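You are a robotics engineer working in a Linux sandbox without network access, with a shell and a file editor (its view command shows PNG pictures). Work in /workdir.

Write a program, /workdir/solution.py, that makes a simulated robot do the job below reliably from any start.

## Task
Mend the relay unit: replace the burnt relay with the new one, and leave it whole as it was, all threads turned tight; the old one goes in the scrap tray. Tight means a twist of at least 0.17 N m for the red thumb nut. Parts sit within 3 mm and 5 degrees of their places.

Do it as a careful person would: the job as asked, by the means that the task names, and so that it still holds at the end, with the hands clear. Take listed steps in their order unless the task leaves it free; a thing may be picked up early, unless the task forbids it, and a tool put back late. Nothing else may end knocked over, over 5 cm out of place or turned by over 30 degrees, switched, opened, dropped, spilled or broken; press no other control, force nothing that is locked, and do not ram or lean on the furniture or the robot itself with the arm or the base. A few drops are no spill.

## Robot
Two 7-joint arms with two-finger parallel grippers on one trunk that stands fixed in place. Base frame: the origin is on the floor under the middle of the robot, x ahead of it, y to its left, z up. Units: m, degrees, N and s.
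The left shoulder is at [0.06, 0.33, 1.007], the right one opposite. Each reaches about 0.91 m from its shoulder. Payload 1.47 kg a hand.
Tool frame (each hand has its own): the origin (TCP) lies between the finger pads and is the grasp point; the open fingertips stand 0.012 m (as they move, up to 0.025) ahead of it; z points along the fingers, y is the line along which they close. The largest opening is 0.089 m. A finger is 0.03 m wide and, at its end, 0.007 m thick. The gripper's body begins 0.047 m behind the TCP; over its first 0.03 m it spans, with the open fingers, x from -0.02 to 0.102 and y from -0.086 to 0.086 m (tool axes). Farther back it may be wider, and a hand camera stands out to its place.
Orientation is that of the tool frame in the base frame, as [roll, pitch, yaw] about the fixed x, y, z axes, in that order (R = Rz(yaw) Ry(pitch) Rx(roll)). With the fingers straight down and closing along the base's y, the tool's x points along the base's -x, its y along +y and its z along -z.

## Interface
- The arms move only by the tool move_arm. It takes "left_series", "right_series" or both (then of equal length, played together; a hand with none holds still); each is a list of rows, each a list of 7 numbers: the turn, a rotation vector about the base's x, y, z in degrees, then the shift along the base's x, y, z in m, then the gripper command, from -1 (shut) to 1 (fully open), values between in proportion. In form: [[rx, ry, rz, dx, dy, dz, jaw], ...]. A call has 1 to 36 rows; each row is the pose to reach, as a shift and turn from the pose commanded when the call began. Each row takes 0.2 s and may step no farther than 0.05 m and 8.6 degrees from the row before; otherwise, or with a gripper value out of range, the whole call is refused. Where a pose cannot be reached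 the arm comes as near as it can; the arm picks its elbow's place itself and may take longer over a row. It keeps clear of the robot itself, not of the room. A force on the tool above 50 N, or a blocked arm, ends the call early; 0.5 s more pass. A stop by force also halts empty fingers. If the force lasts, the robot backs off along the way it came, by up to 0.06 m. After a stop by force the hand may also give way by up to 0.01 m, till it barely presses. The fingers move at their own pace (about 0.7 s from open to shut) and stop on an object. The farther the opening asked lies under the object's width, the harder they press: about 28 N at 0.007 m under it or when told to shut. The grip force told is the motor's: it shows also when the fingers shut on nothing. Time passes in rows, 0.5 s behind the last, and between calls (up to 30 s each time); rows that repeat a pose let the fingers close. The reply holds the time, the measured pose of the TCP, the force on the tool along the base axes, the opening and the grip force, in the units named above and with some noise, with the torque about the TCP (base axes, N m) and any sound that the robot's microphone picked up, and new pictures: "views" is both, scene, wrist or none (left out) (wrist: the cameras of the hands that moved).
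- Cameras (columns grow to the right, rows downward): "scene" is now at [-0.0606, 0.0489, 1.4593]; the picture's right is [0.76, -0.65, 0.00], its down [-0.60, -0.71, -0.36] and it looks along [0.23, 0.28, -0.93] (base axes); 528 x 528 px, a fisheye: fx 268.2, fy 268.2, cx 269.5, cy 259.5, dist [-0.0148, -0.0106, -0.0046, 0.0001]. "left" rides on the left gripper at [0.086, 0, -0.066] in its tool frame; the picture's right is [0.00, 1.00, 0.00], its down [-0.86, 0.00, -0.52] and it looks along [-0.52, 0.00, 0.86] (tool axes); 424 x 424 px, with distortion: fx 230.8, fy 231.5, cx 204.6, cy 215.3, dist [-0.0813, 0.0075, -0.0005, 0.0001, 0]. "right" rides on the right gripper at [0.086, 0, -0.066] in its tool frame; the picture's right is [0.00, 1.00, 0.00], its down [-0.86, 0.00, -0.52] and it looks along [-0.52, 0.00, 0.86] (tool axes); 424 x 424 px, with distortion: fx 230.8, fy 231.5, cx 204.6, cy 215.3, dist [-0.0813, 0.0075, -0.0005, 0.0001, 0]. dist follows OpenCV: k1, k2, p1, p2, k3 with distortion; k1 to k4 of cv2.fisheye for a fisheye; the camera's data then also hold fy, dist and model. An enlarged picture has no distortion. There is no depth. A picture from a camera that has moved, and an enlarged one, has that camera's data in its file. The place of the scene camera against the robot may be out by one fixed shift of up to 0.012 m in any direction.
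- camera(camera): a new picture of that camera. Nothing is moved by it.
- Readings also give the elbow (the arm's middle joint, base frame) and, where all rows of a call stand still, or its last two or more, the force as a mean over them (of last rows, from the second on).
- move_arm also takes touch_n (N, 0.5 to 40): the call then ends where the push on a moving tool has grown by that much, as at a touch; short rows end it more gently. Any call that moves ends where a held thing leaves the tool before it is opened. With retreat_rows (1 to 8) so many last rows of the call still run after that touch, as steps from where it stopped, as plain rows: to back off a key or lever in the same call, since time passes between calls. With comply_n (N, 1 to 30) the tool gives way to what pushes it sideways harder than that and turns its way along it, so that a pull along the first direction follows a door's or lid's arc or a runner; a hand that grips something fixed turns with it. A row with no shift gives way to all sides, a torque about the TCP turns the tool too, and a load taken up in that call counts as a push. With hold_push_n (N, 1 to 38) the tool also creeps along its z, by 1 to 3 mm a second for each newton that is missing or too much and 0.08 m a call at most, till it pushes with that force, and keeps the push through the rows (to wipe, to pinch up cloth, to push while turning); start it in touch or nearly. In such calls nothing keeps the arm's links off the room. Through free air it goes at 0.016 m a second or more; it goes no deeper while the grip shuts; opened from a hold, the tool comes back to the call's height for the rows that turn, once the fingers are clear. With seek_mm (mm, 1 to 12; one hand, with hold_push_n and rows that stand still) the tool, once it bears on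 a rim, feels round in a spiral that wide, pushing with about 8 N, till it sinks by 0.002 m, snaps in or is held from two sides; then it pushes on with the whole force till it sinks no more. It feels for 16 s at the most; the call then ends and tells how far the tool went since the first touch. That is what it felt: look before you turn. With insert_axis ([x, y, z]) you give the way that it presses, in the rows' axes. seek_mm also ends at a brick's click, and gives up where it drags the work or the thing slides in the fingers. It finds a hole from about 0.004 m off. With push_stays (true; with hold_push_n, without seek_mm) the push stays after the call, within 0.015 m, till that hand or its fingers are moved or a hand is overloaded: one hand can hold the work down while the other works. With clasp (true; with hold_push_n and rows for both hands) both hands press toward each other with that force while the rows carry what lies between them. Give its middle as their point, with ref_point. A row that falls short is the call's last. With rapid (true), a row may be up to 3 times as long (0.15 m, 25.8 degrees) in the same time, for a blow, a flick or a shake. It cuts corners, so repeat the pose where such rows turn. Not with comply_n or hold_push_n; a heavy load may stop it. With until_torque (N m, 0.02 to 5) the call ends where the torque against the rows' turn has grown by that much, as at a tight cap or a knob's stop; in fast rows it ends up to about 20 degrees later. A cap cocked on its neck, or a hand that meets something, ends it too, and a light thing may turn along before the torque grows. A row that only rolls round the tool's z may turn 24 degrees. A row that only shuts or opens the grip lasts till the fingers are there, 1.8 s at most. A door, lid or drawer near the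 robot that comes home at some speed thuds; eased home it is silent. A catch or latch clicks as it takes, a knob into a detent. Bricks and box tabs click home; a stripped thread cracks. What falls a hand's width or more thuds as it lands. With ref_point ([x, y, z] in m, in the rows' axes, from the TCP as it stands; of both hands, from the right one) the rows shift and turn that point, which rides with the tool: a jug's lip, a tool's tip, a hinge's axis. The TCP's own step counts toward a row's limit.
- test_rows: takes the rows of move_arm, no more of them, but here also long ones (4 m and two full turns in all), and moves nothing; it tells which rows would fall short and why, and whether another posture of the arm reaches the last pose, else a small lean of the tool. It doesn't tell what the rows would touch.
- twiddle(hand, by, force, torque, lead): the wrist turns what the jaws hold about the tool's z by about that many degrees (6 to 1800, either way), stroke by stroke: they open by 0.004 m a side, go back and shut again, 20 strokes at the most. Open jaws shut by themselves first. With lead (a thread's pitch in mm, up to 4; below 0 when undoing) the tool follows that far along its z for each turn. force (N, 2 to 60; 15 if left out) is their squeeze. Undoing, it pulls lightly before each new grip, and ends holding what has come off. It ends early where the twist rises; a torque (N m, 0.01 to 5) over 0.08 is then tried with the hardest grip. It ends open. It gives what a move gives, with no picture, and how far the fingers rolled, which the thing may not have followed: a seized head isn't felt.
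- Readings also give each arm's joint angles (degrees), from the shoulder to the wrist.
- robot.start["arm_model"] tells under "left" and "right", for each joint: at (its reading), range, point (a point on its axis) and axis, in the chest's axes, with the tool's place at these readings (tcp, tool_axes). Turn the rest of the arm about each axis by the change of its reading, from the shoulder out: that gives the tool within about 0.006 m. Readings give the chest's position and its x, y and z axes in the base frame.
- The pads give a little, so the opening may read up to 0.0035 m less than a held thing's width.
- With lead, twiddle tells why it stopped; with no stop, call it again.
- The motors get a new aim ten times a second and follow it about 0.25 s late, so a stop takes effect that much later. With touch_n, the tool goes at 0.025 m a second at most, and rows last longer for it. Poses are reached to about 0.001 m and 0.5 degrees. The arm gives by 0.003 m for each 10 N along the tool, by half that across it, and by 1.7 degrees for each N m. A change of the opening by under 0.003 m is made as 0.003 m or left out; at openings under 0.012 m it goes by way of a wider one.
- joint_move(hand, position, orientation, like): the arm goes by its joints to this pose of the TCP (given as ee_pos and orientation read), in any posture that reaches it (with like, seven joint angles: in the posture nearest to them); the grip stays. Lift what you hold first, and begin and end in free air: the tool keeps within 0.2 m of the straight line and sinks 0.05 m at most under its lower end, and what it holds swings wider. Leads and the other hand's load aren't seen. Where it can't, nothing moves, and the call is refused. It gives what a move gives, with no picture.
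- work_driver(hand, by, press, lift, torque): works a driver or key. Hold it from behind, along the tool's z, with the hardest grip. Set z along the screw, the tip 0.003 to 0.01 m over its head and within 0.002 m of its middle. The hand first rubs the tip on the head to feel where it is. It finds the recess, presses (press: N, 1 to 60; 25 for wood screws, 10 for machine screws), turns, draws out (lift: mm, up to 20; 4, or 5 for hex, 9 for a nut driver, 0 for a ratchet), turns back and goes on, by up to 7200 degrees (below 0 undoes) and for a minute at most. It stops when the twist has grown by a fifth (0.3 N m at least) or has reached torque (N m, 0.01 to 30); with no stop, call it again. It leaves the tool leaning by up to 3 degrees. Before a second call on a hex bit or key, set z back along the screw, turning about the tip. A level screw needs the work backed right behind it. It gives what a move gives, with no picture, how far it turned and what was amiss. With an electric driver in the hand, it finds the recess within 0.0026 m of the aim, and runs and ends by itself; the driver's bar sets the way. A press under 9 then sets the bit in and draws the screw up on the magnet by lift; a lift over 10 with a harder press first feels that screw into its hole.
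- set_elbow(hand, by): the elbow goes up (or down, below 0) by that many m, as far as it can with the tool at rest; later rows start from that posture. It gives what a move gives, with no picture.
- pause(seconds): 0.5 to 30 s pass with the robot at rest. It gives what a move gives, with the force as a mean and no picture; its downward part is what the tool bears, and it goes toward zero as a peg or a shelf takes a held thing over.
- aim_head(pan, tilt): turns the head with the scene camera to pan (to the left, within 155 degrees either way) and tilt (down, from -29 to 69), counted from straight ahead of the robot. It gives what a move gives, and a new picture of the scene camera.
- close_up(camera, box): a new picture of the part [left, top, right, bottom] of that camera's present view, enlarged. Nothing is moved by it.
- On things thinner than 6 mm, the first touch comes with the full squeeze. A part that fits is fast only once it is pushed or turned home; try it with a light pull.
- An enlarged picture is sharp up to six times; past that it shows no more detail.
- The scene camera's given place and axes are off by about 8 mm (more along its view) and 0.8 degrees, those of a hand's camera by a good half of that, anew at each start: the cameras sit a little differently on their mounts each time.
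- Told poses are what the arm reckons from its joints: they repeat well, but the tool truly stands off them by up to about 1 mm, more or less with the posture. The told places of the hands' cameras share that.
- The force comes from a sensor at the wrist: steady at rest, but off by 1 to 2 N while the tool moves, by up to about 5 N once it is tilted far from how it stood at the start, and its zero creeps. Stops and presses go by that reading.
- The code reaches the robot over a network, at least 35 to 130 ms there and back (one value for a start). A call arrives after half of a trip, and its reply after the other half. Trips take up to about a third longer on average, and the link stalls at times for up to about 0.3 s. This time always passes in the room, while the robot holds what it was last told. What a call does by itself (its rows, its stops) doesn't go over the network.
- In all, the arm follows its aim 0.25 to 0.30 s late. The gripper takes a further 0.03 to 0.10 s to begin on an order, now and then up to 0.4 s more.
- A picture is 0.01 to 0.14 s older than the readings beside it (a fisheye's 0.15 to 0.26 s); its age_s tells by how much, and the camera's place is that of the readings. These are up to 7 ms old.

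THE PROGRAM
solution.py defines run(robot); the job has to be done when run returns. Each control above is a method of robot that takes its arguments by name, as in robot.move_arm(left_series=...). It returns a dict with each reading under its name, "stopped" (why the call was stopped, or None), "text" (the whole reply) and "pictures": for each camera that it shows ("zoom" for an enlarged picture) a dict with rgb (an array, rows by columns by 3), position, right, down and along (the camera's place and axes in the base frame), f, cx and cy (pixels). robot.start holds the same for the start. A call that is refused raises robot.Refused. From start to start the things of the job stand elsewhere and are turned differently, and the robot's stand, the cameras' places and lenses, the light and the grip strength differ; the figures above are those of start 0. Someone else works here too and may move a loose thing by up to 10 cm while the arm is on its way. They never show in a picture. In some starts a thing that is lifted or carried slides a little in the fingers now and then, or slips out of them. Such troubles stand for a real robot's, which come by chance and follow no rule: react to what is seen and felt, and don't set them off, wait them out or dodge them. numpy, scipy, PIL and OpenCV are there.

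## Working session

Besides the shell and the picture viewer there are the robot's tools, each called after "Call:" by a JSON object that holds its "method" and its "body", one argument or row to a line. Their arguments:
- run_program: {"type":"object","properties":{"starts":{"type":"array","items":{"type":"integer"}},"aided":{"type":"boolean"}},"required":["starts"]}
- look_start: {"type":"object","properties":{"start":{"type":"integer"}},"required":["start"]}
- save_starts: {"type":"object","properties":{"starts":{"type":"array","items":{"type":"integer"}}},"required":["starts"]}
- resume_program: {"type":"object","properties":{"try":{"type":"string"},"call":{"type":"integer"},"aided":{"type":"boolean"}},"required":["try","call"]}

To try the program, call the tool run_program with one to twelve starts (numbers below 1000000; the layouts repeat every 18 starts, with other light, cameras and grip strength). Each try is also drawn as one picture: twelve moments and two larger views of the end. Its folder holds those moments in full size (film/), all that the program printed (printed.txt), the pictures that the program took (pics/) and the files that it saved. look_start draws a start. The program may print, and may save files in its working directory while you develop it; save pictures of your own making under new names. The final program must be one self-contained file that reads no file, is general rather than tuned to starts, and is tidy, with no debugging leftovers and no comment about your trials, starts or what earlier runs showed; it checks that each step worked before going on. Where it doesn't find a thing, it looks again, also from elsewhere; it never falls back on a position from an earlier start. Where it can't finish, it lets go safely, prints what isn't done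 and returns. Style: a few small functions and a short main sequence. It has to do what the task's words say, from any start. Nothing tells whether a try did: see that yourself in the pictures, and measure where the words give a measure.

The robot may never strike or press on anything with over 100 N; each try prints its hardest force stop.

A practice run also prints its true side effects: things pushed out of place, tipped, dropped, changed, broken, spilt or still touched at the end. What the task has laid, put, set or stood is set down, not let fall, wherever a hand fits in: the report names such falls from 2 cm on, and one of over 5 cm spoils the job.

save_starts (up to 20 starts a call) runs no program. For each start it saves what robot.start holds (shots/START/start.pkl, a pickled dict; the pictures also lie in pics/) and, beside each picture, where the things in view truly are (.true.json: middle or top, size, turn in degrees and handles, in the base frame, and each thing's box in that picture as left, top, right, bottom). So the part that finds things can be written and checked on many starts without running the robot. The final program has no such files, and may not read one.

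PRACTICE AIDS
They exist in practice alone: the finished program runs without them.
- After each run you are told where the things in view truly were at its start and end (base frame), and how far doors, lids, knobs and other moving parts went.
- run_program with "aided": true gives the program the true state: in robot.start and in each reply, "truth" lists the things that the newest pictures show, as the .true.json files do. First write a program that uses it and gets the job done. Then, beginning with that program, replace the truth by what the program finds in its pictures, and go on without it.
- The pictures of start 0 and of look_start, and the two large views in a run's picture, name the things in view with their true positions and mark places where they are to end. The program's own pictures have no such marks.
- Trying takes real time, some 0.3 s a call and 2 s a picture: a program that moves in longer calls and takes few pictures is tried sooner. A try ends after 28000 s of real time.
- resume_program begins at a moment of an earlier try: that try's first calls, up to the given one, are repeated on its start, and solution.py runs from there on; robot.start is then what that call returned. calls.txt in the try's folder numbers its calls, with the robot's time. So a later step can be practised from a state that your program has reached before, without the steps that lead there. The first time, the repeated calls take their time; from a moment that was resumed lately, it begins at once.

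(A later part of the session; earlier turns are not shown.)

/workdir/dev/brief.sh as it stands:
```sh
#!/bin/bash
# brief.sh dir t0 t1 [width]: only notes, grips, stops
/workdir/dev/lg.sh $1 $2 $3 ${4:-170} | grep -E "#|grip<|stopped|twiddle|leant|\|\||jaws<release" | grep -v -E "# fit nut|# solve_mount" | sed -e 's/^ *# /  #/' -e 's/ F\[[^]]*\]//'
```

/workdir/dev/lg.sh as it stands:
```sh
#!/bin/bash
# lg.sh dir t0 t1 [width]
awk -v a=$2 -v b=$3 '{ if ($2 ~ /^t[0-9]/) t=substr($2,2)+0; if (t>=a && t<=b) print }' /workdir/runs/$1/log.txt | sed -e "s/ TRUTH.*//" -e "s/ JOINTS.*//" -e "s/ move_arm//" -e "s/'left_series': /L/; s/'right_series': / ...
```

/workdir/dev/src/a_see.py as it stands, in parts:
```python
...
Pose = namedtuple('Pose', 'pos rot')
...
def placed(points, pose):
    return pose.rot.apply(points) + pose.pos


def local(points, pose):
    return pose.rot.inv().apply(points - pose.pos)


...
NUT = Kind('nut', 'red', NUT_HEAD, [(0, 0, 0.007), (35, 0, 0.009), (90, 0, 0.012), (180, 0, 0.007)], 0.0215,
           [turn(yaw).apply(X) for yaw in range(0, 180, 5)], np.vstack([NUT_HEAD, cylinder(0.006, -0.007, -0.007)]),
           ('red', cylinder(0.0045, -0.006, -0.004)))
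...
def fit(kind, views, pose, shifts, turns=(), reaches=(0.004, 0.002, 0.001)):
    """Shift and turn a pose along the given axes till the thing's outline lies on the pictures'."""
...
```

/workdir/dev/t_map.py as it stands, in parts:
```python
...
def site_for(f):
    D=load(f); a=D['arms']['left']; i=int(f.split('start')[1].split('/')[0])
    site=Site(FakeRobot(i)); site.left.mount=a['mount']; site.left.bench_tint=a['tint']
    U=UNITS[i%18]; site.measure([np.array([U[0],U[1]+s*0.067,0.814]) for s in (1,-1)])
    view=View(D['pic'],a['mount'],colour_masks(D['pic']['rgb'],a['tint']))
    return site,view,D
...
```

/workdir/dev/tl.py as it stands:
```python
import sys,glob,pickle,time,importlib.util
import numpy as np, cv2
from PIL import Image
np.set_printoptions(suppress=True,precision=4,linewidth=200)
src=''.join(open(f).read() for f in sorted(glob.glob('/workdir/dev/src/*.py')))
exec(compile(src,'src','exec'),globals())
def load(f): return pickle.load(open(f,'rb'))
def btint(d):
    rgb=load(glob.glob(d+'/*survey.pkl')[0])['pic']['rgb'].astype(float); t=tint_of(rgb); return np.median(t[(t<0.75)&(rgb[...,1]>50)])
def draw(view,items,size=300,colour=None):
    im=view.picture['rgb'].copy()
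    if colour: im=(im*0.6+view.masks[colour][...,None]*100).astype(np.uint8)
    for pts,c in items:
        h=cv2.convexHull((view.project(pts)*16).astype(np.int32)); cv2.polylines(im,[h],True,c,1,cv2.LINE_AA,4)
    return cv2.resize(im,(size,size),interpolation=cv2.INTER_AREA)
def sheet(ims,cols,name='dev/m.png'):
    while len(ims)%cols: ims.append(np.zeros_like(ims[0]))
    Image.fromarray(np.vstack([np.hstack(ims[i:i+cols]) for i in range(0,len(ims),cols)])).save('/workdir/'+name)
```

```bash
cd /workdir; cat > dev/t_x.py <<'E'
from t_map import *
ims=[]
for f in sorted(glob.glob('runs/010*/*_bring.pkl')):
    site,view,D=site_for(f); a=D['arms']['left']; hand=Pose(a['pos'],Rotation.from_matrix(a['rot']))
    ts=[t for t in D['truth'] if 'thumb' in t['name']]
    t=min(ts,key=lambda t:np.linalg.norm(np.array(t['centre'])-hand.pos)) if ts else None
    P=Pose(hand.pos-0.0215*Z,hand.rot); ax=hand.rot.as_matrix().T
    p3,s3=fit(NUT,[view],P,ax); p2,s2=fit(NUT,[view],P,ax[:2])
    print(f[5:-10],'true',(local(np.array(t['centre']),hand)*1e3).round(1) if t else None,t and t['tilt'],'fit3',(local(p3.pos,hand)*1e3).round(1),round(s3,2),'fit2',(local(p2.pos,hand)*1e3).round(1),round(s2,2),a['gap'],a['mount'][3:].round(4))
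    ims.append(draw(view,[(placed(NUT.corners,p3),(255,255,0)),(placed(NUT.corners,p2),(0,255,0))],260))
sheet(ims,6)
E
python3 dev/t_x.py
```

```text
010_start11/0271 true [ -1.2   1.4 -21.7] 1 fit3 [  1.7   0.2 -23.3] 0.83 fit2 [  0.    0.2 -21.5] 0.81 0.0248 [ 0.0004  0.0033 -0.0028]
010_start11/0316 true [ -2.1   0.9 -22. ] 0 fit3 [  1.5   0.3 -23.8] 0.76 fit2 [ -0.7   0.6 -21.5] 0.74 0.0239 [ 0.0004  0.0033 -0.0028]
010_start15/0266 true [  1.7  -0.8 -21.8] 1 fit3 [  3.1   0.  -24.1] 0.72 fit2 [  0.5   0.1 -21.5] 0.69 0.0248 [0.0002 0.0036 0.0011]
010_start15/0300 true [  2.1  -0.3 -21.6] 1 fit3 [ 13.8  -0.4 -32.9] 0.59 fit2 [  0.6   1.  -21.5] 0.5 0.0241 [0.0002 0.0036 0.0011]
010_start3/0270 true [ -1.3  -0.  -21.4] 0 fit3 [  1.2  -1.  -23.3] 0.82 fit2 [ -0.6  -1.  -21.5] 0.79 0.0248 [ 0.003  -0.0013  0.0042]
010_start3/0315 true [ -0.5   0.1 -21.1] 1 fit3 [  1.5  -1.3 -23.5] 0.79 fit2 [ -0.6  -1.2 -21.5] 0.76 0.0248 [ 0.003  -0.0013  0.0042]
010_start8/0310 true [ -0.6  -0.3 -21.1] 1 fit3 [  1.7  -0.7 -23.1] 0.82 fit2 [  0.   -0.8 -21.5] 0.8 0.0248 [-0.0026  0.0006  0.0054]
010_start8/0355 true [ -0.5  -0.1 -21.1] 1 fit3 [  2.   -0.5 -23.8] 0.8 fit2 [ -0.3  -0.6 -21.5] 0.76 0.0248 [-0.0026  0.0006  0.0054]
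010_start8/0385 true [ -1.4  -0.2 -21.1] 2 fit3 [  1.4  -0.7 -23.2] 0.82 fit2 [ -0.3  -0.8 -21.5] 0.79 0.0251 [-0.0026  0.0006  0.0054]
010_start9/0275 true [  0.3  -0.3 -20.1] 1 fit3 [  2.4   0.4 -23.3] 0.8 fit2 [  0.5   0.5 -21.5] 0.78 0.0239 [ 0.0038 -0.004  -0.0013]
010_start9/0309 true [ -0.2   0.4 -20.9] 2 fit3 [  2.7   0.5 -23.2] 0.78 fit2 [  0.9   0.6 -21.5] 0.76 0.0244 [ 0.0038 -0.004  -0.0013]
010_start9/0347 true [  0.7   0.  -21.4] 0 fit3 [  3.8   0.6 -23.6] 0.77 fit2 [  1.5   0.7 -21.5] 0.75 0.0239 [ 0.0038 -0.004  -0.0013]
010_start9/0385 true [  0.4   0.2 -20.5] 0 fit3 [  3.4   0.4 -23.6] 0.78 fit2 [  1.1   0.5 -21.5] 0.75 0.0248 [ 0.0038 -0.004  -0.0013]
010_start9/0423 true [  0.1  -0.1 -20.5] 0 fit3 [  2.9   0.7 -22.9] 0.82 fit2 [  1.5   0.8 -21.5] 0.8 0.0248 [ 0.0038 -0.004  -0.0013]
010_start9/0684 true [ -0.3   0.5 -21.2] 1 fit3 [  3.4   0.6 -24.3] 0.71 fit2 [  0.2   0.8 -21.5] 0.66 0.0248 [ 0.0038 -0.004  -0.0013]
010_start9/0850 true [ -0.5  -0.3 -21.2] 1 fit3 [  2.2   0.3 -23.3] 0.8 fit2 [  0.3   0.4 -21.5] 0.77 0.0248 [ 0.0038 -0.004  -0.0013]
```

View /workdir/dev/m.png

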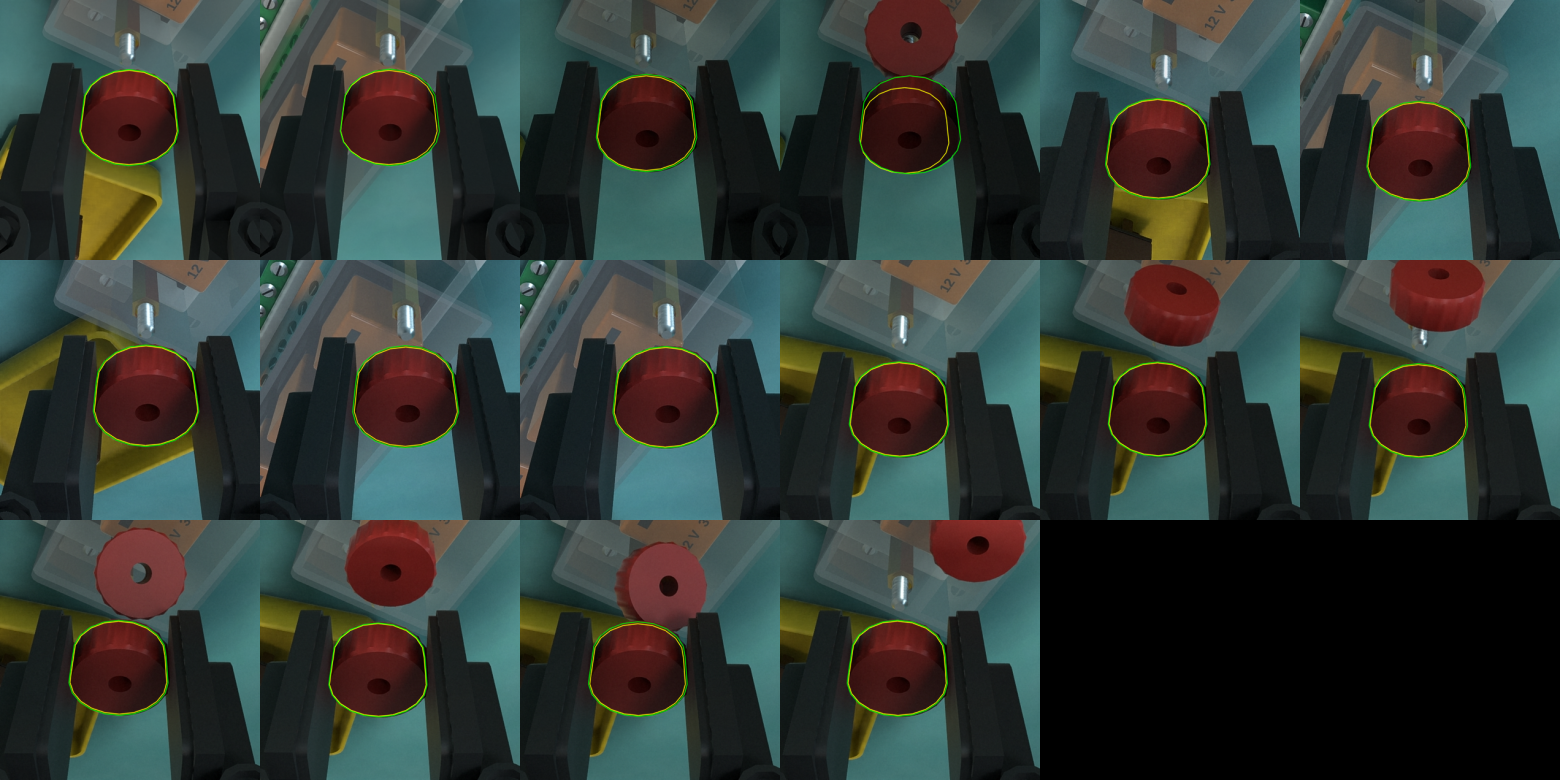

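```bash
cd /workdir; for s in 3 8 11 9 15; do echo == $s; dev/lg.sh 010_start$s 0 2000 230 | grep -E "seat<put_nut|[0-9] put_nut_on|bring nut|nut_rise  -> 0|twiddle<put" | cut -c1-230| tail -32; done 2>&1 | sed -e 's/feel<seat<put_nut_on/fs/' | head -130; cat dev/v1/d_job.py | sed -n '/def put_nut/,/^def /p'
```

```text
== 3
      # nut_rise  -> 0.0003
      # bring nut -> 0.8420
272 t837.9 fs {L1,touch_n: 3} [0.6012,0.2172,0.8585] [120,0,0] gap 0.0248 F[0.2,0.0,0.4]
273 t842.2 fs {L25,touch_n: 2.5} [0.6005,0.2172,0.8436] [120,0,0] gap 0.0248 F[-0.2,0.5,0.5] || stopped in row 19 touch
274 t845.8 put_nut_on {L15,hold_push_n: 4} [0.6006,0.2175,0.8398] [15,0,0] gap 0.0248 F[-3.1,2.8,4.4]
      # nut_rise  -> 0.0044
284 t862.8 feel<twiddle<put_nut_on {L7,touch_n: 4} [0.6003,0.218,0.84] [75,0,0] gap 0.038 F[0.0,0.0,0.5]
285 t925.9 twiddle<put_nut_on twiddle {force: 30,by: 1800,lead: 0.8,torque: 0.25} [0.5999,0.2172,0.8382] [5,0,0] gap 0.0372 F[0.1,0.0,0.6] || fingers rolled: 970.0 | strokes: 6
286 t987.3 twiddle<put_nut_on twiddle {force: 30,by: 1800,lead: 0.8,torque: 0.25} [0.5996,0.2173,0.8366] [-25,0,0] gap 0.0372 F[0.0,0.2,0.7] || fingers rolled: 930.0 | strokes: 6
287 t1020.8 twiddle<put_nut_on twiddle {force: 30,by: 1800,lead: 0.8,torque: 0.25} [0.5991,0.2175,0.8367] [159,0,0] gap 0.0368 F[0.1,0.0,0.9] || fingers rolled: 207.0 | strokes: 4 | stopped: the twist at the wrist rose to the torq
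      # bring nut -> 0.8422
317 t1064.4 fs {L1,touch_n: 3} [0.6013,0.0826,0.859] [120,0,0] gap 0.0248 F[0.0,0.2,0.9]
318 t1068.5 fs {L25,touch_n: 2.5} [0.6008,0.0833,0.8437] [120,0,0] gap 0.0248 F[-0.2,0.4,1.3] || stopped in row 18 touch
319 t1071.9 put_nut_on {L14,hold_push_n: 4} [0.6005,0.0833,0.8402] [15,0,0] gap 0.0248 F[-3.9,2.4,3.5]
      # nut_rise  -> 0.0044
329 t1089.0 feel<twiddle<put_nut_on {L7,touch_n: 4} [0.6006,0.0838,0.8399] [75,0,0] gap 0.038 F[0.1,0.2,1.0]
330 t1152.0 twiddle<put_nut_on twiddle {force: 30,by: 1800,lead: 0.8,torque: 0.25} [0.5999,0.0831,0.8381] [-26,0,0] gap 0.036 F[0.3,0.3,0.9] || fingers rolled: 1000.0 | strokes: 7
331 t1213.8 twiddle<put_nut_on twiddle {force: 30,by: 1800,lead: 0.8,torque: 0.25} [0.6004,0.0838,0.8361] [-26,-1,0] gap 0.036 F[0.4,0.2,1.1] || fingers rolled: 900.0 | strokes: 6
332 t1248.4 twiddle<put_nut_on twiddle {force: 30,by: 1800,lead: 0.8,torque: 0.25} [0.5998,0.0835,0.8363] [127,0,0] gap 0.0368 F[0.4,0.1,1.0] || fingers rolled: 259.0 | strokes: 4 | stopped: the twist at the wrist rose to the torq
== 8
      # nut_rise  -> 0.0001
      # nut_rise  -> 0.0003
      # bring nut -> 0.8417
312 t901.2 fs {L1,touch_n: 3} [0.6008,0.1658,0.8579] [120,0,0] gap 0.0248 F[0.0,-0.2,0.0]
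313 t905.2 fs {L25,touch_n: 2.5} [0.6014,0.1658,0.8438] [120,0,0] gap 0.0248 F[0.3,-0.4,0.3] || stopped in row 17 touch
314 t908.7 put_nut_on {L14,hold_push_n: 4} [0.6009,0.1671,0.8407] [15,0,0] gap 0.0248 F[0.7,0.7,-0.2]
      # nut_rise  -> 0.0048
324 t925.9 feel<twiddle<put_nut_on {L6,touch_n: 4} [0.6003,0.1671,0.84] [75,0,0] gap 0.0381 F[0.5,-0.3,0.1]
325 t988.4 twiddle<put_nut_on twiddle {force: 30,by: 1800,lead: 0.8,torque: 0.25} [0.6003,0.1666,0.8375] [-25,0,1] gap 0.0375 F[0.4,-0.4,0.2] || fingers rolled: 1000.0 | strokes: 7
326 t1049.7 twiddle<put_nut_on twiddle {force: 30,by: 1800,lead: 0.8,torque: 0.25} [0.6,0.1671,0.8359] [-25,0,0] gap 0.0372 F[0.3,-0.3,0.1] || fingers rolled: 900.0 | strokes: 6
327 t1084.4 twiddle<put_nut_on twiddle {force: 30,by: 1800,lead: 0.8,torque: 0.25} [0.5999,0.1669,0.8351] [90,-1,0] gap 0.0369 F[0.4,-0.2,0.2] || fingers rolled: 284.0 | strokes: 4 | stopped: the twist at the wrist rose to the tor
      # nut_rise  -> 0.0003
      # bring nut -> 0.8424
357 t1128.6 fs {L1,touch_n: 3} [0.6011,0.032,0.8581] [120,0,0] gap 0.0248 F[0.3,-0.4,-0.1]
358 t1132.8 fs {L25,touch_n: 2.5} [0.601,0.0318,0.8441] [120,0,0] gap 0.0248 F[0.2,-0.5,0.4] || stopped in row 18 touch
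359 t1136.5 put_nut_on {L14,hold_push_n: 4} [0.6017,0.0311,0.8441] [15,0,0] gap 0.0248 F[-1.3,-0.5,4.3]
      # bring nut -> 0.8418
387 t1180.2 fs {L1,touch_n: 3} [0.6009,0.0326,0.8581] [120,0,0] gap 0.0251 F[0.1,-0.6,0.3]
388 t1184.2 fs {L25,touch_n: 2.5} [0.6012,0.0322,0.844] [120,0,0] gap 0.0248 F[0.3,-0.7,0.3] || stopped in row 17 touch
389 t1187.8 put_nut_on {L15,hold_push_n: 4} [0.6009,0.033,0.84] [15,0,0] gap 0.0248 F[0.7,-0.1,-2.7]
      # nut_rise  -> 0.0046
399 t1204.9 feel<twiddle<put_nut_on {L6,touch_n: 4} [0.5999,0.0337,0.8396] [75,0,0] gap 0.0381 F[0.0,-0.6,0.0]
400 t1267.7 twiddle<put_nut_on twiddle {force: 30,by: 1800,lead: 0.8,torque: 0.25} [0.5997,0.0331,0.8385] [-25,0,1] gap 0.036 F[0.2,-0.4,0.1] || fingers rolled: 1000.0 | strokes: 7
401 t1328.2 twiddle<put_nut_on twiddle {force: 30,by: 1800,lead: 0.8,torque: 0.25} [0.6002,0.0328,0.838] [-26,0,0] gap 0.036 F[0.3,-0.6,0.2] || fingers rolled: 900.0 | strokes: 6
402 t1363.0 twiddle<put_nut_on twiddle {force: 30,by: 1800,lead: 0.8,torque: 0.25} [0.6002,0.0324,0.8373] [101,-1,0] gap 0.0363 F[0.1,-0.7,0.4] || fingers rolled: 284.0 | strokes: 4 | stopped: the twist at the wrist rose to the to
== 11
      # nut_rise  -> 0.0001
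      # nut_rise  -> 0.0001
      # bring nut -> 0.8425
273 t847.6 fs {L1,touch_n: 3} [0.6505,0.2668,0.8586] [120,0,0] gap 0.0248 F[-0.3,-0.1,0.3]
274 t851.5 fs {L25,touch_n: 2.5} [0.6509,0.2673,0.8439] [120,0,0] gap 0.0248 F[-0.3,0.2,0.1] || stopped in row 17 touch
275 t855.4 put_nut_on {L15,hold_push_n: 4} [0.6514,0.2679,0.8403] [15,0,0] gap 0.0248 F[-1.3,2.9,4.5]
      # nut_rise  -> 0.0044
285 t872.5 feel<twiddle<put_nut_on {L7,touch_n: 4} [0.6498,0.2679,0.8402] [75,0,0] gap 0.038 F[-0.2,-0.1,0.3]
286 t935.1 twiddle<put_nut_on twiddle {force: 30,by: 1800,lead: 0.8,torque: 0.25} [0.6503,0.2674,0.8393] [-15,0,1] gap 0.0372 F[-0.1,-0.2,0.3] || fingers rolled: 990.0 | strokes: 7
287 t996.3 twiddle<put_nut_on twiddle {force: 30,by: 1800,lead: 0.8,torque: 0.25} [0.6501,0.2677,0.8383] [-16,-1,0] gap 0.0372 F[-0.3,-0.2,0.4] || fingers rolled: 900.0 | strokes: 6
288 t1030.6 twiddle<put_nut_on twiddle {force: 30,by: 1800,lead: 0.8,torque: 0.25} [0.6503,0.2676,0.8388] [152,0,0] gap 0.0367 F[-0.3,-0.3,0.1] || fingers rolled: 233.0 | strokes: 4 | stopped: the twist at the wrist rose to the to
      # nut_rise  -> 0.0002
      # bring nut -> 0.8430
318 t1075.0 fs {L1,touch_n: 3} [0.6506,0.1336,0.8588] [120,0,0] gap 0.0239 F[-0.3,-0.3,0.2]
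319 t1079.0 fs {L25,touch_n: 2.5} [0.6509,0.1329,0.8447] [120,0,0] gap 0.0239 F[-0.4,-0.2,0.6] || stopped in row 17 touch
320 t1082.5 put_nut_on {L14,hold_push_n: 4} [0.6518,0.134,0.8407] [15,0,0] gap 0.0239 F[2.1,1.6,0.8]
      # nut_rise  -> 0.0047
330 t1099.3 feel<twiddle<put_nut_on {L6,touch_n: 4} [0.6502,0.1342,0.8402] [75,0,0] gap 0.038 F[-0.5,-0.2,0.4]
331 t1162.5 twiddle<put_nut_on twiddle {force: 30,by: 1800,lead: 0.8,torque: 0.25} [0.651,0.1333,0.8392] [-15,0,1] gap 0.0376 F[0.0,-0.5,0.3] || fingers rolled: 990.0 | strokes: 7
332 t1223.3 twiddle<put_nut_on twiddle {force: 30,by: 1800,lead: 0.8,torque: 0.25} [0.6507,0.1335,0.8395] [-15,0,1] gap 0.0372 F[-0.4,-0.2,0.7] || fingers rolled: 900.0 | strokes: 6
333 t1259.6 twiddle<put_nut_on twiddle {force: 30,by: 1800,lead: 0.8,torque: 0.25} [0.6506,0.1326,0.839] [94,-1,-1] gap 0.0372 F[-0.3,-0.3,0.2] || fingers rolled: 286.0 | strokes: 4 | stopped: the twist at the wrist rose to the to
== 9
      # nut_rise  -> 0.0001
      # bring nut -> 0.8419
277 t858.5 fs {L1,touch_n: 3} [0.6505,0.1647,0.8581] [120,0,0] gap 0.0239 F[-0.3,0.3,0.0]
278 t862.4 fs {L25,touch_n: 2.5} [0.6505,0.1648,0.8438] [120,0,0] gap 0.0239 F[-0.2,0.1,0.8] || stopped in row 17 touch
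279 t865.9 put_nut_on {L14,hold_push_n: 4} [0.6511,0.1636,0.8436] [15,0,0] gap 0.0239 F[0.4,0.2,4.4]
      # bring nut -> 0.8418
311 t915.3 fs {L1,touch_n: 3} [0.6505,0.164,0.8579] [120,0,0] gap 0.0244 F[-0.2,0.2,0.0]
312 t917.3 fs {L25,touch_n: 2.5} [0.6514,0.1642,0.8544] [120,0,0] gap 0.0244 F[-0.3,0.4,0.9] || stopped in row 7 touch
313 t934.5 seat<put_nut_on {L5,hold_push_n: 8,seek_mm: 4} [0.6513,0.1601,0.851] [119,1,0] gap 0.0239 F[1.0,1.5,7.7] || the left tool went since the first touch: [-0.0003,-0.004,-0.003]
      # bring nut -> 0.8422
349 t989.0 fs {L1,touch_n: 3} [0.651,0.1634,0.858] [120,0,0] gap 0.0239 F[-0.4,-0.1,0.3]
350 t991.6 fs {L25,touch_n: 2.5} [0.6514,0.1629,0.8516] [120,0,0] gap 0.0239 F[-0.3,0.1,0.8] || stopped in row 10 touch
351 t1008.8 seat<put_nut_on {L5,hold_push_n: 8,seek_mm: 4} [0.6475,0.1645,0.8465] [116,0,0] gap 0.0239 F[-4.5,0.8,7.7] || the left tool went since the first touch: [-0.0046,0.0015,-0.0048]
      # bring nut -> 0.8422
387 t1064.2 fs {L1,touch_n: 3} [0.6512,0.1636,0.8581] [120,0,0] gap 0.0248 F[-0.2,-0.2,0.2]
388 t1065.9 fs {L25,touch_n: 2.5} [0.6513,0.1642,0.8562] [120,0,0] gap 0.0248 F[-0.4,0.2,0.8] || stopped in row 5 touch
389 t1068.6 seat<put_nut_on {L5,hold_push_n: 8,seek_mm: 4} [0.6508,0.1631,0.8487] [120,0,0] gap 0.0248 F[-0.3,0.0,1.0] || the left tool went since the first touch: [-0.0011,-0.0014,-0.0071] | stopped in row 5: it sank and bears ag
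      # bring nut -> 0.8414
425 t1123.4 fs {L1,touch_n: 3} [0.6508,0.1634,0.8577] [120,0,0] gap 0.0248 F[-0.3,-0.1,0.2]
426 t1126.5 fs {L25,touch_n: 2.5} [0.6514,0.1639,0.8487] [120,0,0] gap 0.0248 F[-0.5,-0.3,0.5] || stopped in row 13 touch
427 t1139.5 seat<put_nut_on {L5,hold_push_n: 8,seek_mm: 4} [0.6473,0.1612,0.8435] [119,0,0] gap 0.0248 F[-0.4,0.0,1.1] || the left tool went since the first touch: [-0.0044,-0.0025,-0.0049] | stopped in row 5: it sank and bears ag
428 t1142.9 put_nut_on {L14,hold_push_n: 4} [0.6481,0.1606,0.8433] [15,0,0] gap 0.0248 F[-1.7,-0.3,5.5]
      # bring nut -> 0.8429
686 t1523.9 fs {L1,touch_n: 3} [0.6507,0.1636,0.8593] [120,0,0] gap 0.0248 F[-0.4,-0.5,-0.4]
687 t1525.6 fs {L25,touch_n: 2.5} [0.6514,0.1638,0.8562] [120,0,0] gap 0.0248 F[-0.3,-0.1,0.6] || stopped in row 6 touch
688 t1543.6 seat<put_nut_on {L5,hold_push_n: 8,seek_mm: 4} [0.6505,0.1785,0.8439] [119,1,0] gap 0.0248 F[0.3,0.4,7.9] || the left tool went since the first touch: [-0.0005,0.0146,-0.005]
689 t1547.2 put_nut_on {L15,hold_push_n: 4} [0.6507,0.1781,0.8398] [15,0,0] gap 0.0248 F[0.8,-0.4,3.0]
      # bring nut -> 0.8419
852 t1827.8 fs {L1,touch_n: 3} [0.6508,0.1643,0.8581] [120,0,0] gap 0.0248 F[-0.3,-0.5,-0.1]
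853 t1831.6 fs {L25,touch_n: 2.5} [0.6502,0.1646,0.8456] [120,0,0] gap 0.0248 F[-0.3,-0.4,0.4] || stopped in row 16 touch
854 t1838.5 seat<put_nut_on {L5,hold_push_n: 8,seek_mm: 4} [0.6498,0.1671,0.8402] [118,0,0] gap 0.0244 F[-0.6,-0.1,0.2] || the left tool went since the first touch: [-0.0017,0.0022,-0.0053] | stopped in row 5: it sank and bears ag
855 t1841.9 put_nut_on {L14,hold_push_n: 4} [0.6499,0.1669,0.84] [15,0,0] gap 0.0244 F[-1.9,0.6,3.9]
== 15
      # bring nut -> 0.8434
268 t833.8 fs {L1,touch_n: 3} [0.6513,0.2625,0.8597] [120,0,0] gap 0.0248 F[0.1,-0.1,0.0]
269 t837.9 fs {L25,touch_n: 2.5} [0.6515,0.2628,0.8447] [120,0,0] gap 0.0248 F[0.1,0.2,0.3] || stopped in row 18 touch
270 t841.7 put_nut_on {L15,hold_push_n: 4} [0.6517,0.2624,0.8445] [15,0,0] gap 0.0248 F[-1.4,-0.2,5.3]
      # bring nut -> 0.8522
302 t891.1 fs {L2,touch_n: 3} [0.6562,0.2536,0.868] [120,0,0] gap 0.0241 F[0.3,0.0,0.3]
303 t894.5 fs {L25,touch_n: 2.5} [0.6568,0.2538,0.8582] [120,0,0] gap 0.0241 F[0.2,0.3,0.1] || stopped in row 14 touch
304 t912.1 seat<put_nut_on {L5,hold_push_n: 8,seek_mm: 4} [0.6586,0.2574,0.8541] [120,0,0] gap 0.0241 F[0.4,0.0,6.7] || the left tool went since the first touch: [0.0012,0.0036,0.0007]
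305 t915.7 put_nut_on {L15,hold_push_n: 4} [0.6572,0.2565,0.8538] [15,0,0] gap 0.0241 F[0.7,-1.2,3.1]
def put_nut_on(site, index):
    arm, stud = site.left, site.studs[index]
    for _ in range(8):
        rise = nut_rise(site, stud)
        if rise is None:
            goal = bring(site, NUT, stud + THREAD_LENGTH * Z, NUT_YAW + 45)
            if not seat(arm, goal, 0.011, 8):
                raise Trouble('the nut does not go onto its stud')
            arm.go(arm.pos, (NUT_YAW - 60, 0, 0), hold_push_n=4)
            arm.release()
        elif 'torque' in twiddle(site, stud, rise, by=1080, lead=PITCH_MM, torque=TIGHT):
            if abs(nut_rise(site, stud) or 0) < 0.0012:
                return
    raise Trouble('the nut does not get tight')


def let_go(site):
```

```bash
cd /workdir; grep -H -i -E "slip|missed|no longer" runs/*/printed.txt | sed -e 's/runs.//; s/.printed.txt//' | awk -F'[: ]' '{k=$1" "$4" "$5" "$6" "$7; c[k]++; if(!(k in t)) t[k]=$2} END{for(k in c) print k, c[k], t[k]}' | sort; dev/brief.sh 010_start9 1140 1520 150 | grep -v nut_rise; dev/brief.sh 010_start5 880 990 150
```

```text
008_start11 new relay is no 1 t656.4
008_start11 new relay slipped out 1 t666.5
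008_start15 fingers missed the nut; 2 t954.3
008_start15 new relay is no 1 t606.4
008_start15 nut slipped out of 1 t926.1
008_start3 new relay is no 1 t620.7
008_start5 new relay is no 1 t71.2
008_start9 fingers missed the new 1 t115.5
009_start15 fingers missed the new 1 t71.5
009_start3 fingers missed the new 1 t145.9
010_start15 new relay slipped out 1 t74.4
010_start15 nut slipped out of 1 t1027.4
010_start5 cover is no longer 11 t922.8
010_start8 new relay is no 1 t68.9
010_start8 new relay slipped out 1 t746.2
010_start9 fingers missed the nut; 1 t1635.6
010_start9 nut is no longer 3 t1209.2
429 t1144.3 jaws<release<put_nut_on {L1} [0.6478,0.1608,0.8432] [15,0,0] gap 0.0367
  #best_pose nut -> (P([0.6394,0.1624,0.7486],yaw 150,tip 35),0.2497)
  #best_pose nut -> (P([0.6423,0.1606,0.7564],yaw 114,tip 42),0.3397)
  #best_pose nut -> (P([0.6614,0.1756,0.7486],yaw 158,tip 35),0.2738)
  #best_pose nut -> (P([0.6589,0.1725,0.7583],yaw -76,tip 86),0.3470)
  #best_pose nut -> (P([0.6678,0.1528,0.7516],yaw 25,tip 90),0.3331)
  #plan_grasp nut -> G(left,[3.7,-8.2,26.3],[115.0,0.0,-0.0],0.032)
  #PRINT the nut is no longer where it was; looking again
475 t1210.1 jaws<release<let_go {L1} [0.6713,0.1444,0.8564] [114,0,0] gap 0.0319
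  #best_pose nut -> (P([0.6418,0.1632,0.7486],yaw 128,tip 35),0.2617)
  #best_pose nut -> (P([0.6424,0.1608,0.7558],yaw 116,tip 42),0.3426)
  #best_pose nut -> (P([0.6609,0.1751,0.7486],yaw 147,tip 35),0.2935)
  #best_pose nut -> (P([0.6583,0.1732,0.7564],yaw -74,tip 85),0.3282)
  #best_pose nut -> (P([0.6662,0.1533,0.7516],yaw 39,tip 90),0.3483)
  #plan_grasp nut -> G(left,[5.7,-7.0,26.3],[129.0,0.0,-0.0],0.032)
  #PRINT the nut is no longer where it was; looking again
521 t1275.1 jaws<release<let_go {L1} [0.6721,0.1464,0.8559] [129,0,0] gap 0.0319
  #best_pose nut -> (P([0.641,0.1629,0.7486],yaw 125,tip 35),0.2685)
  #best_pose nut -> (P([0.6417,0.1607,0.7555],yaw 114,tip 42),0.3467)
  #best_pose nut -> (P([0.6608,0.1753,0.7486],yaw 152,tip 35),0.2821)
  #best_pose nut -> (P([0.6585,0.1731,0.7567],yaw -76,tip 85),0.3444)
  #best_pose nut -> (P([0.6676,0.1525,0.7516],yaw 25,tip 90),0.3301)
  #plan_grasp nut -> G(left,[3.8,-8.2,26.3],[115.0,0.0,-0.0],0.032)
  #PRINT the nut is no longer where it was; looking again
567 t1339.6 jaws<release<let_go {L1} [0.6714,0.1445,0.8566] [115,0,0] gap 0.0319
  #best_pose nut -> (P([0.6395,0.1625,0.7486],yaw 147,tip 35),0.2509)
  #best_pose nut -> (P([0.6425,0.1604,0.757],yaw 113,tip 43),0.3418)
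  #best_pose nut -> (P([0.6617,0.175,0.7486],yaw 142,tip 35),0.3024)
  #best_pose nut -> (P([0.6595,0.1742,0.7536],yaw -74,tip 82),0.3382)
  #plan_grasp nut -> G(left,[5.6,7.1,26.3],[52.0,0.0,-0.0],0.043)
610 t1403.1 feel<take<pick<move_aside {L21,touch_n: 4} [0.6675,0.1821,0.83] [52,0,0] gap 0.0433 || stopped in row 9 touch
  #PRINT the fingers met something over the nut; looking again
611 t1403.8 jaws<release<let_go {L1} [0.6676,0.1818,0.83] [52,0,0] gap 0.0433
  #best_pose nut -> (P([0.6442,0.1651,0.7486],yaw -114,tip 35),0.2631)
  #best_pose nut -> (P([0.6435,0.1591,0.7597],yaw 101,tip 42),0.3346)
  #best_pose nut -> (P([0.6632,0.1455,0.7516],yaw -92,tip 90),0.1622)
  #best_pose nut -> (P([0.651,0.1213,0.8195],yaw -150,tip 180),0.8809)
  #plan_grasp nut -> G(left,[0.0,0.0,21.5],[90.0,0.0,-0.0],0.042)
655 t1469.5 jaws<grip<take<pick {L1} [0.6513,0.1214,0.8409] [90,0,0] gap 0.0244
660 t1481.8 feel<put<move_aside<make_ready {L25,touch_n: 2.5} [0.4986,0.05,0.7741] [-47,0,0] gap 0.0244 || stopped in row 6 touch
661 t1482.8 jaws<release<put<move_aside {L1} [0.4986,0.0501,0.7741] [-47,0,0] gap 0.0363
  #best_pose nut -> (P([0.4986,0.0495,0.7466],yaw 169,tip 0),0.8727)
  #plan_grasp nut -> G(left,[0.0,0.0,21.5],[89.0,0.0,-0.0],0.042)
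681 t1516.5 jaws<grip<take<pick {L1} [0.4978,0.0493,0.7681] [89,0,0] gap 0.0248
282 t889.6 feel<put<lift_cover<put_cover_on {L25,touch_n: 2.5} [0.4301,-0.0801,0.7884] [90,0,0] gap 0.0538 || stopped in row 13 touch
283 t890.7 jaws<release<put<lift_cover {L1} [0.4301,-0.0801,0.7884] [90,0,0] gap 0.0656
  #best_pose cover -> (P([0.4288,-0.0635,0.7632],yaw 92,tip 0),0.4858)
  #plan_grasp cover -> None
  #plan_grasp cover -> G(right,[-10.0,3.6,24.5],[-43.0,-2.0,10.0],0.089)
  #fit cover -> (P([0.4469,-0.0794,0.7632],yaw 92,tip 0),0.2079)
  #PRINT the cover is no longer where it was; looking again
303 t923.8 jaws<release<let_go {R1} [0.4182,-0.0595,0.8428] [-43,-2,10] gap 0.089
312 t952.5 feel<feel_top<put_cover_on {L32,touch_n: 2} [0.5494,0.1001,0.8246] [90,0,0] gap 0.0 || stopped in row 26 touch
  #feel_top  -> 0.0604
  #best_pose cover -> (P([0.4296,-0.084,0.7632],yaw 92,tip 0),0.6029)
  #plan_grasp cover -> None
  #plan_grasp cover -> G(right,[-13.5,1.4,32.7],[-43.0,-5.0,19.0],0.089)
  #fit cover -> (P([0.4499,-0.0889,0.7632],yaw 92,tip 0),0.1525)
  #PRINT the cover is no longer where it was; looking again
332 t985.6 jaws<release<let_go {R1} [0.4159,-0.0828,0.8578] [-43,-5,19] gap 0.089
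```

```bash
cd /workdir; dev/lg.sh 010_start5 640 910 170 | grep -v -E "swing|travel<rise"; python3 dev/t_map.py $(ls runs/010_start5/*survey.pkl | sed -n '14p;16p;17p;18p')
```

```text
162 t642.2 feel<take<lift_cover<take_cover_off {L17,touch_n: 8} [0.5498,0.1004,0.873] [90,0,0] gap 0.0518 F[0.1,0.3,-0.7]
163 t647.2 travel<put<lift_cover<take_cover_off {L22} [0.4195,0.3005,0.8117] [90,0,0] gap 0.0518 F[-0.1,0.1,-0.5]
164 t648.7 feel<put<lift_cover<take_cover_off {L4,touch_n: 4} [0.4191,0.3008,0.7964] [90,0,0] gap 0.0518 F[0.0,0.0,-0.2]
165 t651.6 feel<put<lift_cover<take_cover_off {L25,touch_n: 2.5} [0.4194,0.3009,0.7879] [90,0,0] gap 0.0518 F[0.1,0.0,-0.5] || stopped in row 11 touch
166 t652.6 jaws<release<put<lift_cover {L1} [0.4194,0.3009,0.7879] [90,0,0] gap 0.0634 F[-0.1,0.1,0.4]
167 t653.7 release<put<lift_cover<take_cover_off {L2} [0.4188,0.3008,0.8226] [90,0,0] gap 0.0634 F[0.1,0.0,0.3]
170 t659.2 look<survey<take_cover_off
172 t664.0 travel<feel_top<take_cover_off {L6} [0.5495,0.1007,0.874] [90,0,0] gap 0.0 F[-0.2,0.2,0.3]
173 t666.4 feel<feel_top<take_cover_off {L9,touch_n: 2.5} [0.5495,0.0999,0.8469] [90,0,0] gap 0.0 F[0.0,0.2,0.7]
174 t672.1 feel<feel_top<take_cover_off {L32,touch_n: 2} [0.5495,0.1002,0.8245] [90,0,0] gap 0.0 F[0.0,-0.1,0.8] || stopped in row 25 touch
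175 t672.9 feel_top<take_cover_off {L1} [0.5494,0.1002,0.8444] [90,0,0] gap 0.0 F[0.0,0.0,0.4]
      # feel_top  -> 0.0603
176 t674.6 travel<find_burnt_socket {L5} [0.5494,0.1304,0.8897] [90,0,0] gap 0.0701 F[0.1,0.0,0.4]
177 t674.6 look<find_burnt_socket
180 t679.9 look<survey<find<scrap_old_relay
183 t686.5 travel<inspect<find<scrap_old_relay {L8} [0.3834,0.1374,0.8845] [90,0,0] gap 0.0704 F[-0.1,0.0,0.7]
184 t686.5 look<inspect<find<scrap_old_relay
185 t688.5 travel<inspect<find<scrap_old_relay {L6} [0.384,0.0668,0.8846] [90,0,0] gap 0.0704 F[0.0,0.5,0.8]
186 t688.5 look<inspect<find<scrap_old_relay
      # best_pose tray -> (P([0.3915,0.0918,0.7507],yaw 165,tip 0),0.4531)
187 t691.6 travel<take<scrap_old_relay {L9} [0.5494,0.1002,0.8356] [90,0,0] gap 0.0464 F[-0.2,0.2,0.4]
188 t693.9 feel<take<scrap_old_relay {L8,touch_n: 4} [0.5493,0.1,0.8049] [90,0,0] gap 0.0464 F[-0.1,0.2,0.5]
189 t695.1 jaws<grip<take<scrap_old_relay {L1} [0.5497,0.1,0.8052] [90,0,0] gap 0.0282 F[1.4,0.0,0.9]
190 t697.0 feel<take<scrap_old_relay {L6,touch_n: 30} [0.5499,0.1002,0.8247] [90,0,0] gap 0.0282 F[-0.1,0.2,0.2] || heard: pop
191 t700.8 travel<put<scrap_old_relay {L16} [0.3917,0.0918,0.8102] [90,0,0] gap 0.0282 F[0.1,0.0,0.1]
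192 t700.8 look<put<scrap_old_relay
193 t702.6 feel<put<scrap_old_relay {L5,touch_n: 4} [0.3915,0.0915,0.7911] [90,0,0] gap 0.0282 F[0.1,0.3,0.4]
194 t704.8 feel<put<scrap_old_relay {L25,touch_n: 2.5} [0.3917,0.0914,0.786] [90,0,0] gap 0.0282 F[0.1,0.2,0.6] || stopped in row 8 touch
195 t705.8 jaws<release<put<scrap_old_relay {L1} [0.3917,0.0914,0.786] [90,0,0] gap 0.04 F[0.0,0.2,0.6]
196 t706.9 release<put<scrap_old_relay {L2} [0.3911,0.092,0.8213] [90,0,0] gap 0.04 F[-0.1,0.2,0.1]
199 t711.8 look<survey<find<scrap_old_relay
202 t718.4 travel<inspect<find<scrap_old_relay {L8} [0.3835,0.1375,0.8845] [90,0,0] gap 0.0701 F[0.2,0.3,0.5]
203 t718.4 look<inspect<find<scrap_old_relay
204 t720.5 travel<inspect<find<scrap_old_relay {L6} [0.3834,0.0671,0.8848] [90,0,0] gap 0.0701 F[-0.1,0.1,0.3]
205 t720.5 look<inspect<find<scrap_old_relay
      # best_pose tray -> (P([0.3914,0.0916,0.7507],yaw 165,tip 0),0.4443)
206 t722.6 travel<inspect<scrap_old_relay {L6} [0.3911,0.1366,0.8847] [90,0,0] gap 0.0701 F[0.0,-0.1,0.6]
207 t722.6 look<inspect<scrap_old_relay
208 t724.6 travel<inspect<scrap_old_relay {L6} [0.3914,0.0663,0.885] [90,0,0] gap 0.0701 F[-0.1,0.2,0.5]
209 t724.6 look<inspect<scrap_old_relay
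      # best_pose burnt relay -> (P([0.3916,0.0918,0.7682],yaw 90,tip 0),0.7549)
212 t730.8 look<survey<find<make_ready
215 t737.5 travel<inspect<find<make_ready {L8} [0.3983,0.01,0.8844] [90,0,0] gap 0.0701 F[-0.1,0.2,0.5]
216 t737.5 look<inspect<find<make_ready
217 t739.5 travel<inspect<find<make_ready {L6} [0.3984,-0.0606,0.8847] [90,0,0] gap 0.0701 F[-0.1,0.4,0.7]
218 t739.5 look<inspect<find<make_ready
      # best_pose new relay -> (P([0.3992,-0.0298,0.7642],yaw 75,tip 0),0.7976)
      # plan_grasp new relay -> G(left,[0.0,0.0,17.5],[75.0,0.0,-0.0],0.046)
219 t742.6 travel<pick<bring<plug_in_new_relay {L6} [0.3995,-0.0297,0.8374] [75,0,0] gap 0.0461 F[0.1,0.1,0.5]
220 t742.6 look<pick<bring<plug_in_new_relay
      # fit new relay -> (P([0.3992,-0.0298,0.7642],yaw 75,tip 0),0.8738)
221 t744.5 travel<take<pick<bring {L5} [0.3997,-0.0297,0.8063] [75,0,0] gap 0.0461 F[-0.2,0.4,0.6]
222 t746.5 feel<take<pick<bring {L7,touch_n: 4} [0.3993,-0.0301,0.7819] [75,0,0] gap 0.0461 F[0.0,0.2,0.7]
223 t747.8 jaws<grip<take<pick {L1} [0.3991,-0.0301,0.782] [75,0,0] gap 0.0282 F[-0.2,0.2,0.7]
224 t749.1 feel<take<pick<bring {L3,touch_n: 30} [0.3992,-0.0298,0.7895] [75,0,0] gap 0.0282 F[-0.3,0.0,-0.2]
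225 t753.8 travel<bring<plug_in_new_relay {L20} [0.5491,0.0999,0.852] [90,0,0] gap 0.0282 F[0.1,0.2,0.1]
226 t754.6 bring<plug_in_new_relay {L1} [0.5491,0.0998,0.8521] [90,0,0] gap 0.0282 F[0.1,0.3,0.1]
      # bring new relay -> 0.8050
227 t756.9 feel<seat<plug_in_new_relay {L8,touch_n: 3} [0.5497,0.0994,0.821] [90,0,0] gap 0.0282 F[0.1,0.2,0.4]
228 t759.9 feel<seat<plug_in_new_relay {L25,touch_n: 2.5} [0.5501,0.1002,0.8122] [90,0,0] gap 0.0282 F[2.1,-0.4,-1.1] || stopped in row 12 touch
229 t777.1 seat<plug_in_new_relay {L5,hold_push_n: 22,seek_mm: 4} [0.5489,0.0998,0.8077] [90,0,-2] gap 0.0282 F[7.8,1.1,9.5] || the left tool went since the first touch: 
      # seat  -> True
230 t779.6 feel<plug_in_new_relay {L17,touch_n: 9} [0.5489,0.0999,0.8076] [89,0,-2] gap 0.0282 F[0.1,0.0,1.0] || stopped in row 9 touch
231 t783.2 feel<plug_in_new_relay {L18,touch_n: 20} [0.5494,0.0999,0.8049] [89,0,-1] gap 0.0282 F[0.3,0.0,1.4] || heard: snap | stopped in row 15 touch
232 t784.2 jaws<release<plug_in_new_relay {L1} [0.549,0.1005,0.8044] [90,0,-2] gap 0.04 F[-0.1,0.5,0.4]
233 t785.3 release<plug_in_new_relay {L2} [0.5486,0.0998,0.8399] [90,0,-2] gap 0.04 F[-0.1,0.4,0.4]
234 t787.4 travel<feel_top<plug_in_new_relay {L5} [0.5483,0.0999,0.874] [90,0,0] gap 0.0 F[0.0,0.3,0.6]
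235 t789.8 feel<feel_top<plug_in_new_relay {L9,touch_n: 2.5} [0.5487,0.1004,0.847] [90,0,0] gap 0.0 F[0.0,0.3,0.2]
236 t795.4 feel<feel_top<plug_in_new_relay {L32,touch_n: 2} [0.549,0.0999,0.8246] [90,0,0] gap 0.0 F[0.4,0.1,0.8] || stopped in row 25 touch
237 t796.2 feel_top<plug_in_new_relay {L1} [0.5479,0.1007,0.8444] [90,0,0] gap 0.0 F[0.0,0.4,0.6]
      # feel_top  -> 0.0604
238 t797.9 travel<feel_top<put_cover_on {L5} [0.5494,0.1001,0.8744] [90,0,0] gap 0.0 F[-0.1,0.2,0.3]
239 t800.4 feel<feel_top<put_cover_on {L9,touch_n: 2.5} [0.5493,0.1004,0.8471] [90,0,0] gap 0.0 F[0.0,0.4,0.7]
240 t806.2 feel<feel_top<put_cover_on {L32,touch_n: 2} [0.5494,0.1006,0.8245] [90,0,0] gap 0.0 F[0.1,0.2,0.6] || stopped in row 25 touch
241 t807.0 feel_top<put_cover_on {L1} [0.5493,0.1006,0.8439] [90,0,0] gap 0.0 F[0.1,0.4,1.0]
      # feel_top  -> 0.0603
244 t811.6 look<survey<find<make_ready
247 t818.0 travel<inspect<find<make_ready {L8} [0.4039,0.1895,0.8844] [90,0,0] gap 0.0704 F[0.1,0.5,0.6]
248 t818.0 look<inspect<find<make_ready
249 t820.0 travel<inspect<find<make_ready {L6} [0.4041,0.1188,0.8846] [90,0,0] gap 0.0704 F[0.1,0.6,0.5]
250 t820.0 look<inspect<find<make_ready
251 t823.1 travel<inspect<find<make_ready {L11} [0.4187,0.3548,0.8848] [90,0,0] gap 0.0704 F[0.0,0.3,0.3]
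252 t823.1 look<inspect<find<make_ready
253 t825.2 travel<inspect<find<make_ready {L6} [0.4187,0.2845,0.8847] [90,0,0] gap 0.0704 F[-0.1,0.6,0.6]
254 t825.2 look<inspect<find<make_ready
      # best_pose cover -> (P([0.4189,0.3072,0.7632],yaw 90,tip 0),0.4757)
      # plan_grasp cover -> G(left,[0.0,0.0,24.5],[90.0,0.0,-0.0],0.070)
255 t827.1 travel<pick<bring<put_cover_on {L5} [0.4186,0.3079,0.8422] [90,0,0] gap 0.0704 F[0.2,0.4,0.5]
256 t827.1 look<pick<bring<put_cover_on
      # fit cover -> (P([0.4189,0.3003,0.7632],yaw 90,tip 0),0.6148)
257 t828.9 travel<take<pick<bring {L5} [0.4186,0.3073,0.8223] [90,0,0] gap 0.0704 F[-0.3,0.4,0.7]
258 t831.5 feel<take<pick<bring {L9,touch_n: 4} [0.419,0.3074,0.7881] [90,0,0] gap 0.0704 F[0.1,0.3,0.6]
259 t833.5 jaws<grip<take<pick {L1} [0.4188,0.3075,0.7881] [90,0,0] gap 0.0518 F[0.1,0.3,0.7]
260 t834.7 feel<take<pick<bring {L3,touch_n: 8} [0.4184,0.3072,0.7963] [90,0,0] gap 0.0518 F[-0.3,0.2,-0.4]
261 t840.0 travel<bring<put_cover_on {L23} [0.5495,0.1005,0.8789] [90,0,0] gap 0.0518 F[0.3,0.4,-0.6]
262 t840.8 bring<put_cover_on {L1} [0.5494,0.1005,0.8788] [90,0,0] gap 0.0518 F[0.2,0.4,-0.7]
      # bring cover -> 0.8081
263 t843.3 feel<seat<put_cover_on {L14,touch_n: 3} [0.5501,0.1012,0.8512] [90,0,0] gap 0.0518 F[0.3,1.4,0.3] || stopped in row 9 touch
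264 t852.2 seat<put_cover_on {L5,hold_push_n: 8,seek_mm: 4} [0.5504,0.1038,0.8202] [93,1,0] gap 0.0518 F[0.1,0.8,0.0] || the left tool went since the first touch: [0.0002
      # seat  -> False
265 t853.3 jaws<release<put_cover_on {L1} [0.5504,0.1037,0.8201] [93,1,0] gap 0.0634 F[0.1,0.6,0.5]
266 t854.5 release<put_cover_on {L2} [0.5504,0.1036,0.8548] [93,1,0] gap 0.0634 F[0.2,0.3,0.2]
267 t856.8 travel<feel_top<put_cover_on {L5} [0.5492,0.1,0.8737] [90,0,0] gap 0.0 F[0.0,0.5,0.1]
268 t859.2 feel<feel_top<put_cover_on {L9,touch_n: 2.5} [0.5495,0.0999,0.8461] [90,0,0] gap 0.0 F[0.0,0.7,0.5]
269 t860.9 feel<feel_top<put_cover_on {L32,touch_n: 2} [0.5499,0.0998,0.8433] [90,0,0] gap 0.0 F[0.0,0.5,0.6] || stopped in row 5 touch
270 t861.8 feel_top<put_cover_on {L1} [0.5498,0.1003,0.8636] [90,0,0] gap 0.0 F[0.2,0.2,0.5]
      # feel_top  -> 0.0791
273 t866.3 look<survey<put_cover_on
276 t872.5 travel<take<lift_cover<put_cover_on {L6} [0.5494,0.0999,0.8545] [90,0,0] gap 0.0787 F[0.3,0.5,0.4]
277 t875.0 feel<take<lift_cover<put_cover_on {L9,touch_n: 4} [0.5496,0.1002,0.82] [90,0,0] gap 0.0787 F[0.0,0.3,0.5]
278 t876.8 jaws<grip<take<lift_cover {L1} [0.5496,0.1003,0.82] [90,0,0] gap 0.0538 F[0.0,0.3,0.5]
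279 t880.3 feel<take<lift_cover<put_cover_on {L14,touch_n: 8} [0.5496,0.1005,0.8735] [90,0,0] gap 0.0538 F[0.5,0.6,-0.3]
280 t885.0 travel<put<lift_cover<put_cover_on {L20} [0.4295,-0.0796,0.812] [90,0,0] gap 0.0538 F[-0.4,0.5,-0.5]
281 t886.4 feel<put<lift_cover<put_cover_on {L4,touch_n: 4} [0.4298,-0.0797,0.7973] [90,0,0] gap 0.0538 F[0.0,0.2,-0.4]
282 t889.6 feel<put<lift_cover<put_cover_on {L25,touch_n: 2.5} [0.4301,-0.0801,0.7884] [90,0,0] gap 0.0538 F[-0.3,0.6,1.0] || stopped in row 13 touch
283 t890.7 jaws<release<put<lift_cover {L1} [0.4301,-0.0801,0.7884] [90,0,0] gap 0.0656 F[-0.1,0.3,0.6]
284 t891.8 release<put<lift_cover<put_cover_on {L2} [0.4291,-0.08,0.823] [90,0,0] gap 0.0656 F[0.0,0.3,0.3]
287 t897.1 look<survey<find<make_ready
290 t903.7 travel<inspect<find<make_ready {L8} [0.4044,0.1887,0.8842] [90,0,0] gap 0.0701 F[0.1,0.4,0.3]
291 t903.7 look<inspect<find<make_ready
292 t905.7 travel<inspect<find<make_ready {L6} [0.4043,0.119,0.8844] [90,0,0] gap 0.0701 F[0.0,0.4,0.4]
293 t905.7 look<inspect<find<make_ready
294 t908.1 travel<inspect<find<make_ready {L8} [0.4216,-0.0085,0.8842] [90,0,0] gap 0.0701 F[-0.5,0.6,0.4]
295 t908.1 look<inspect<find<make_ready
010_start5/0244_survey.pkl {'new relay': [[-0.028, -0.34], [0.015, -0.007]], 'tray': [[-0.166, -0.007]], 'nut': [[-0.07, 0.131], [-0.062, -0.116]], 'burnt relay': [[-0.009, -0.351], [-0.006, -0.001]], 'cover': [[-0.146, 0.044], [-0.131, 0.213]]}
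010_start5/0287_survey.pkl {'new relay': [[-0.025, -0.338]], 'tray': [[-0.166, -0.007]], 'nut': [[-0.07, 0.131]], 'burnt relay': [[-0.073, 0.129], [-0.006, -0.355]], 'cover': [[-0.145, 0.044], [-0.128, -0.157]]}
010_start5/0316_survey.pkl {'tray': [[-0.166, -0.007]], 'nut': [[-0.07, 0.131]], 'cover': [[-0.145, 0.044], [-0.128, -0.156]]}
010_start5/0345_survey.pkl {'tray': [[-0.166, -0.007]], 'nut': [[-0.07, 0.131]], 'cover': [[-0.193, 0.091], [-0.143, 0.044], [-0.128, -0.156]]}
```

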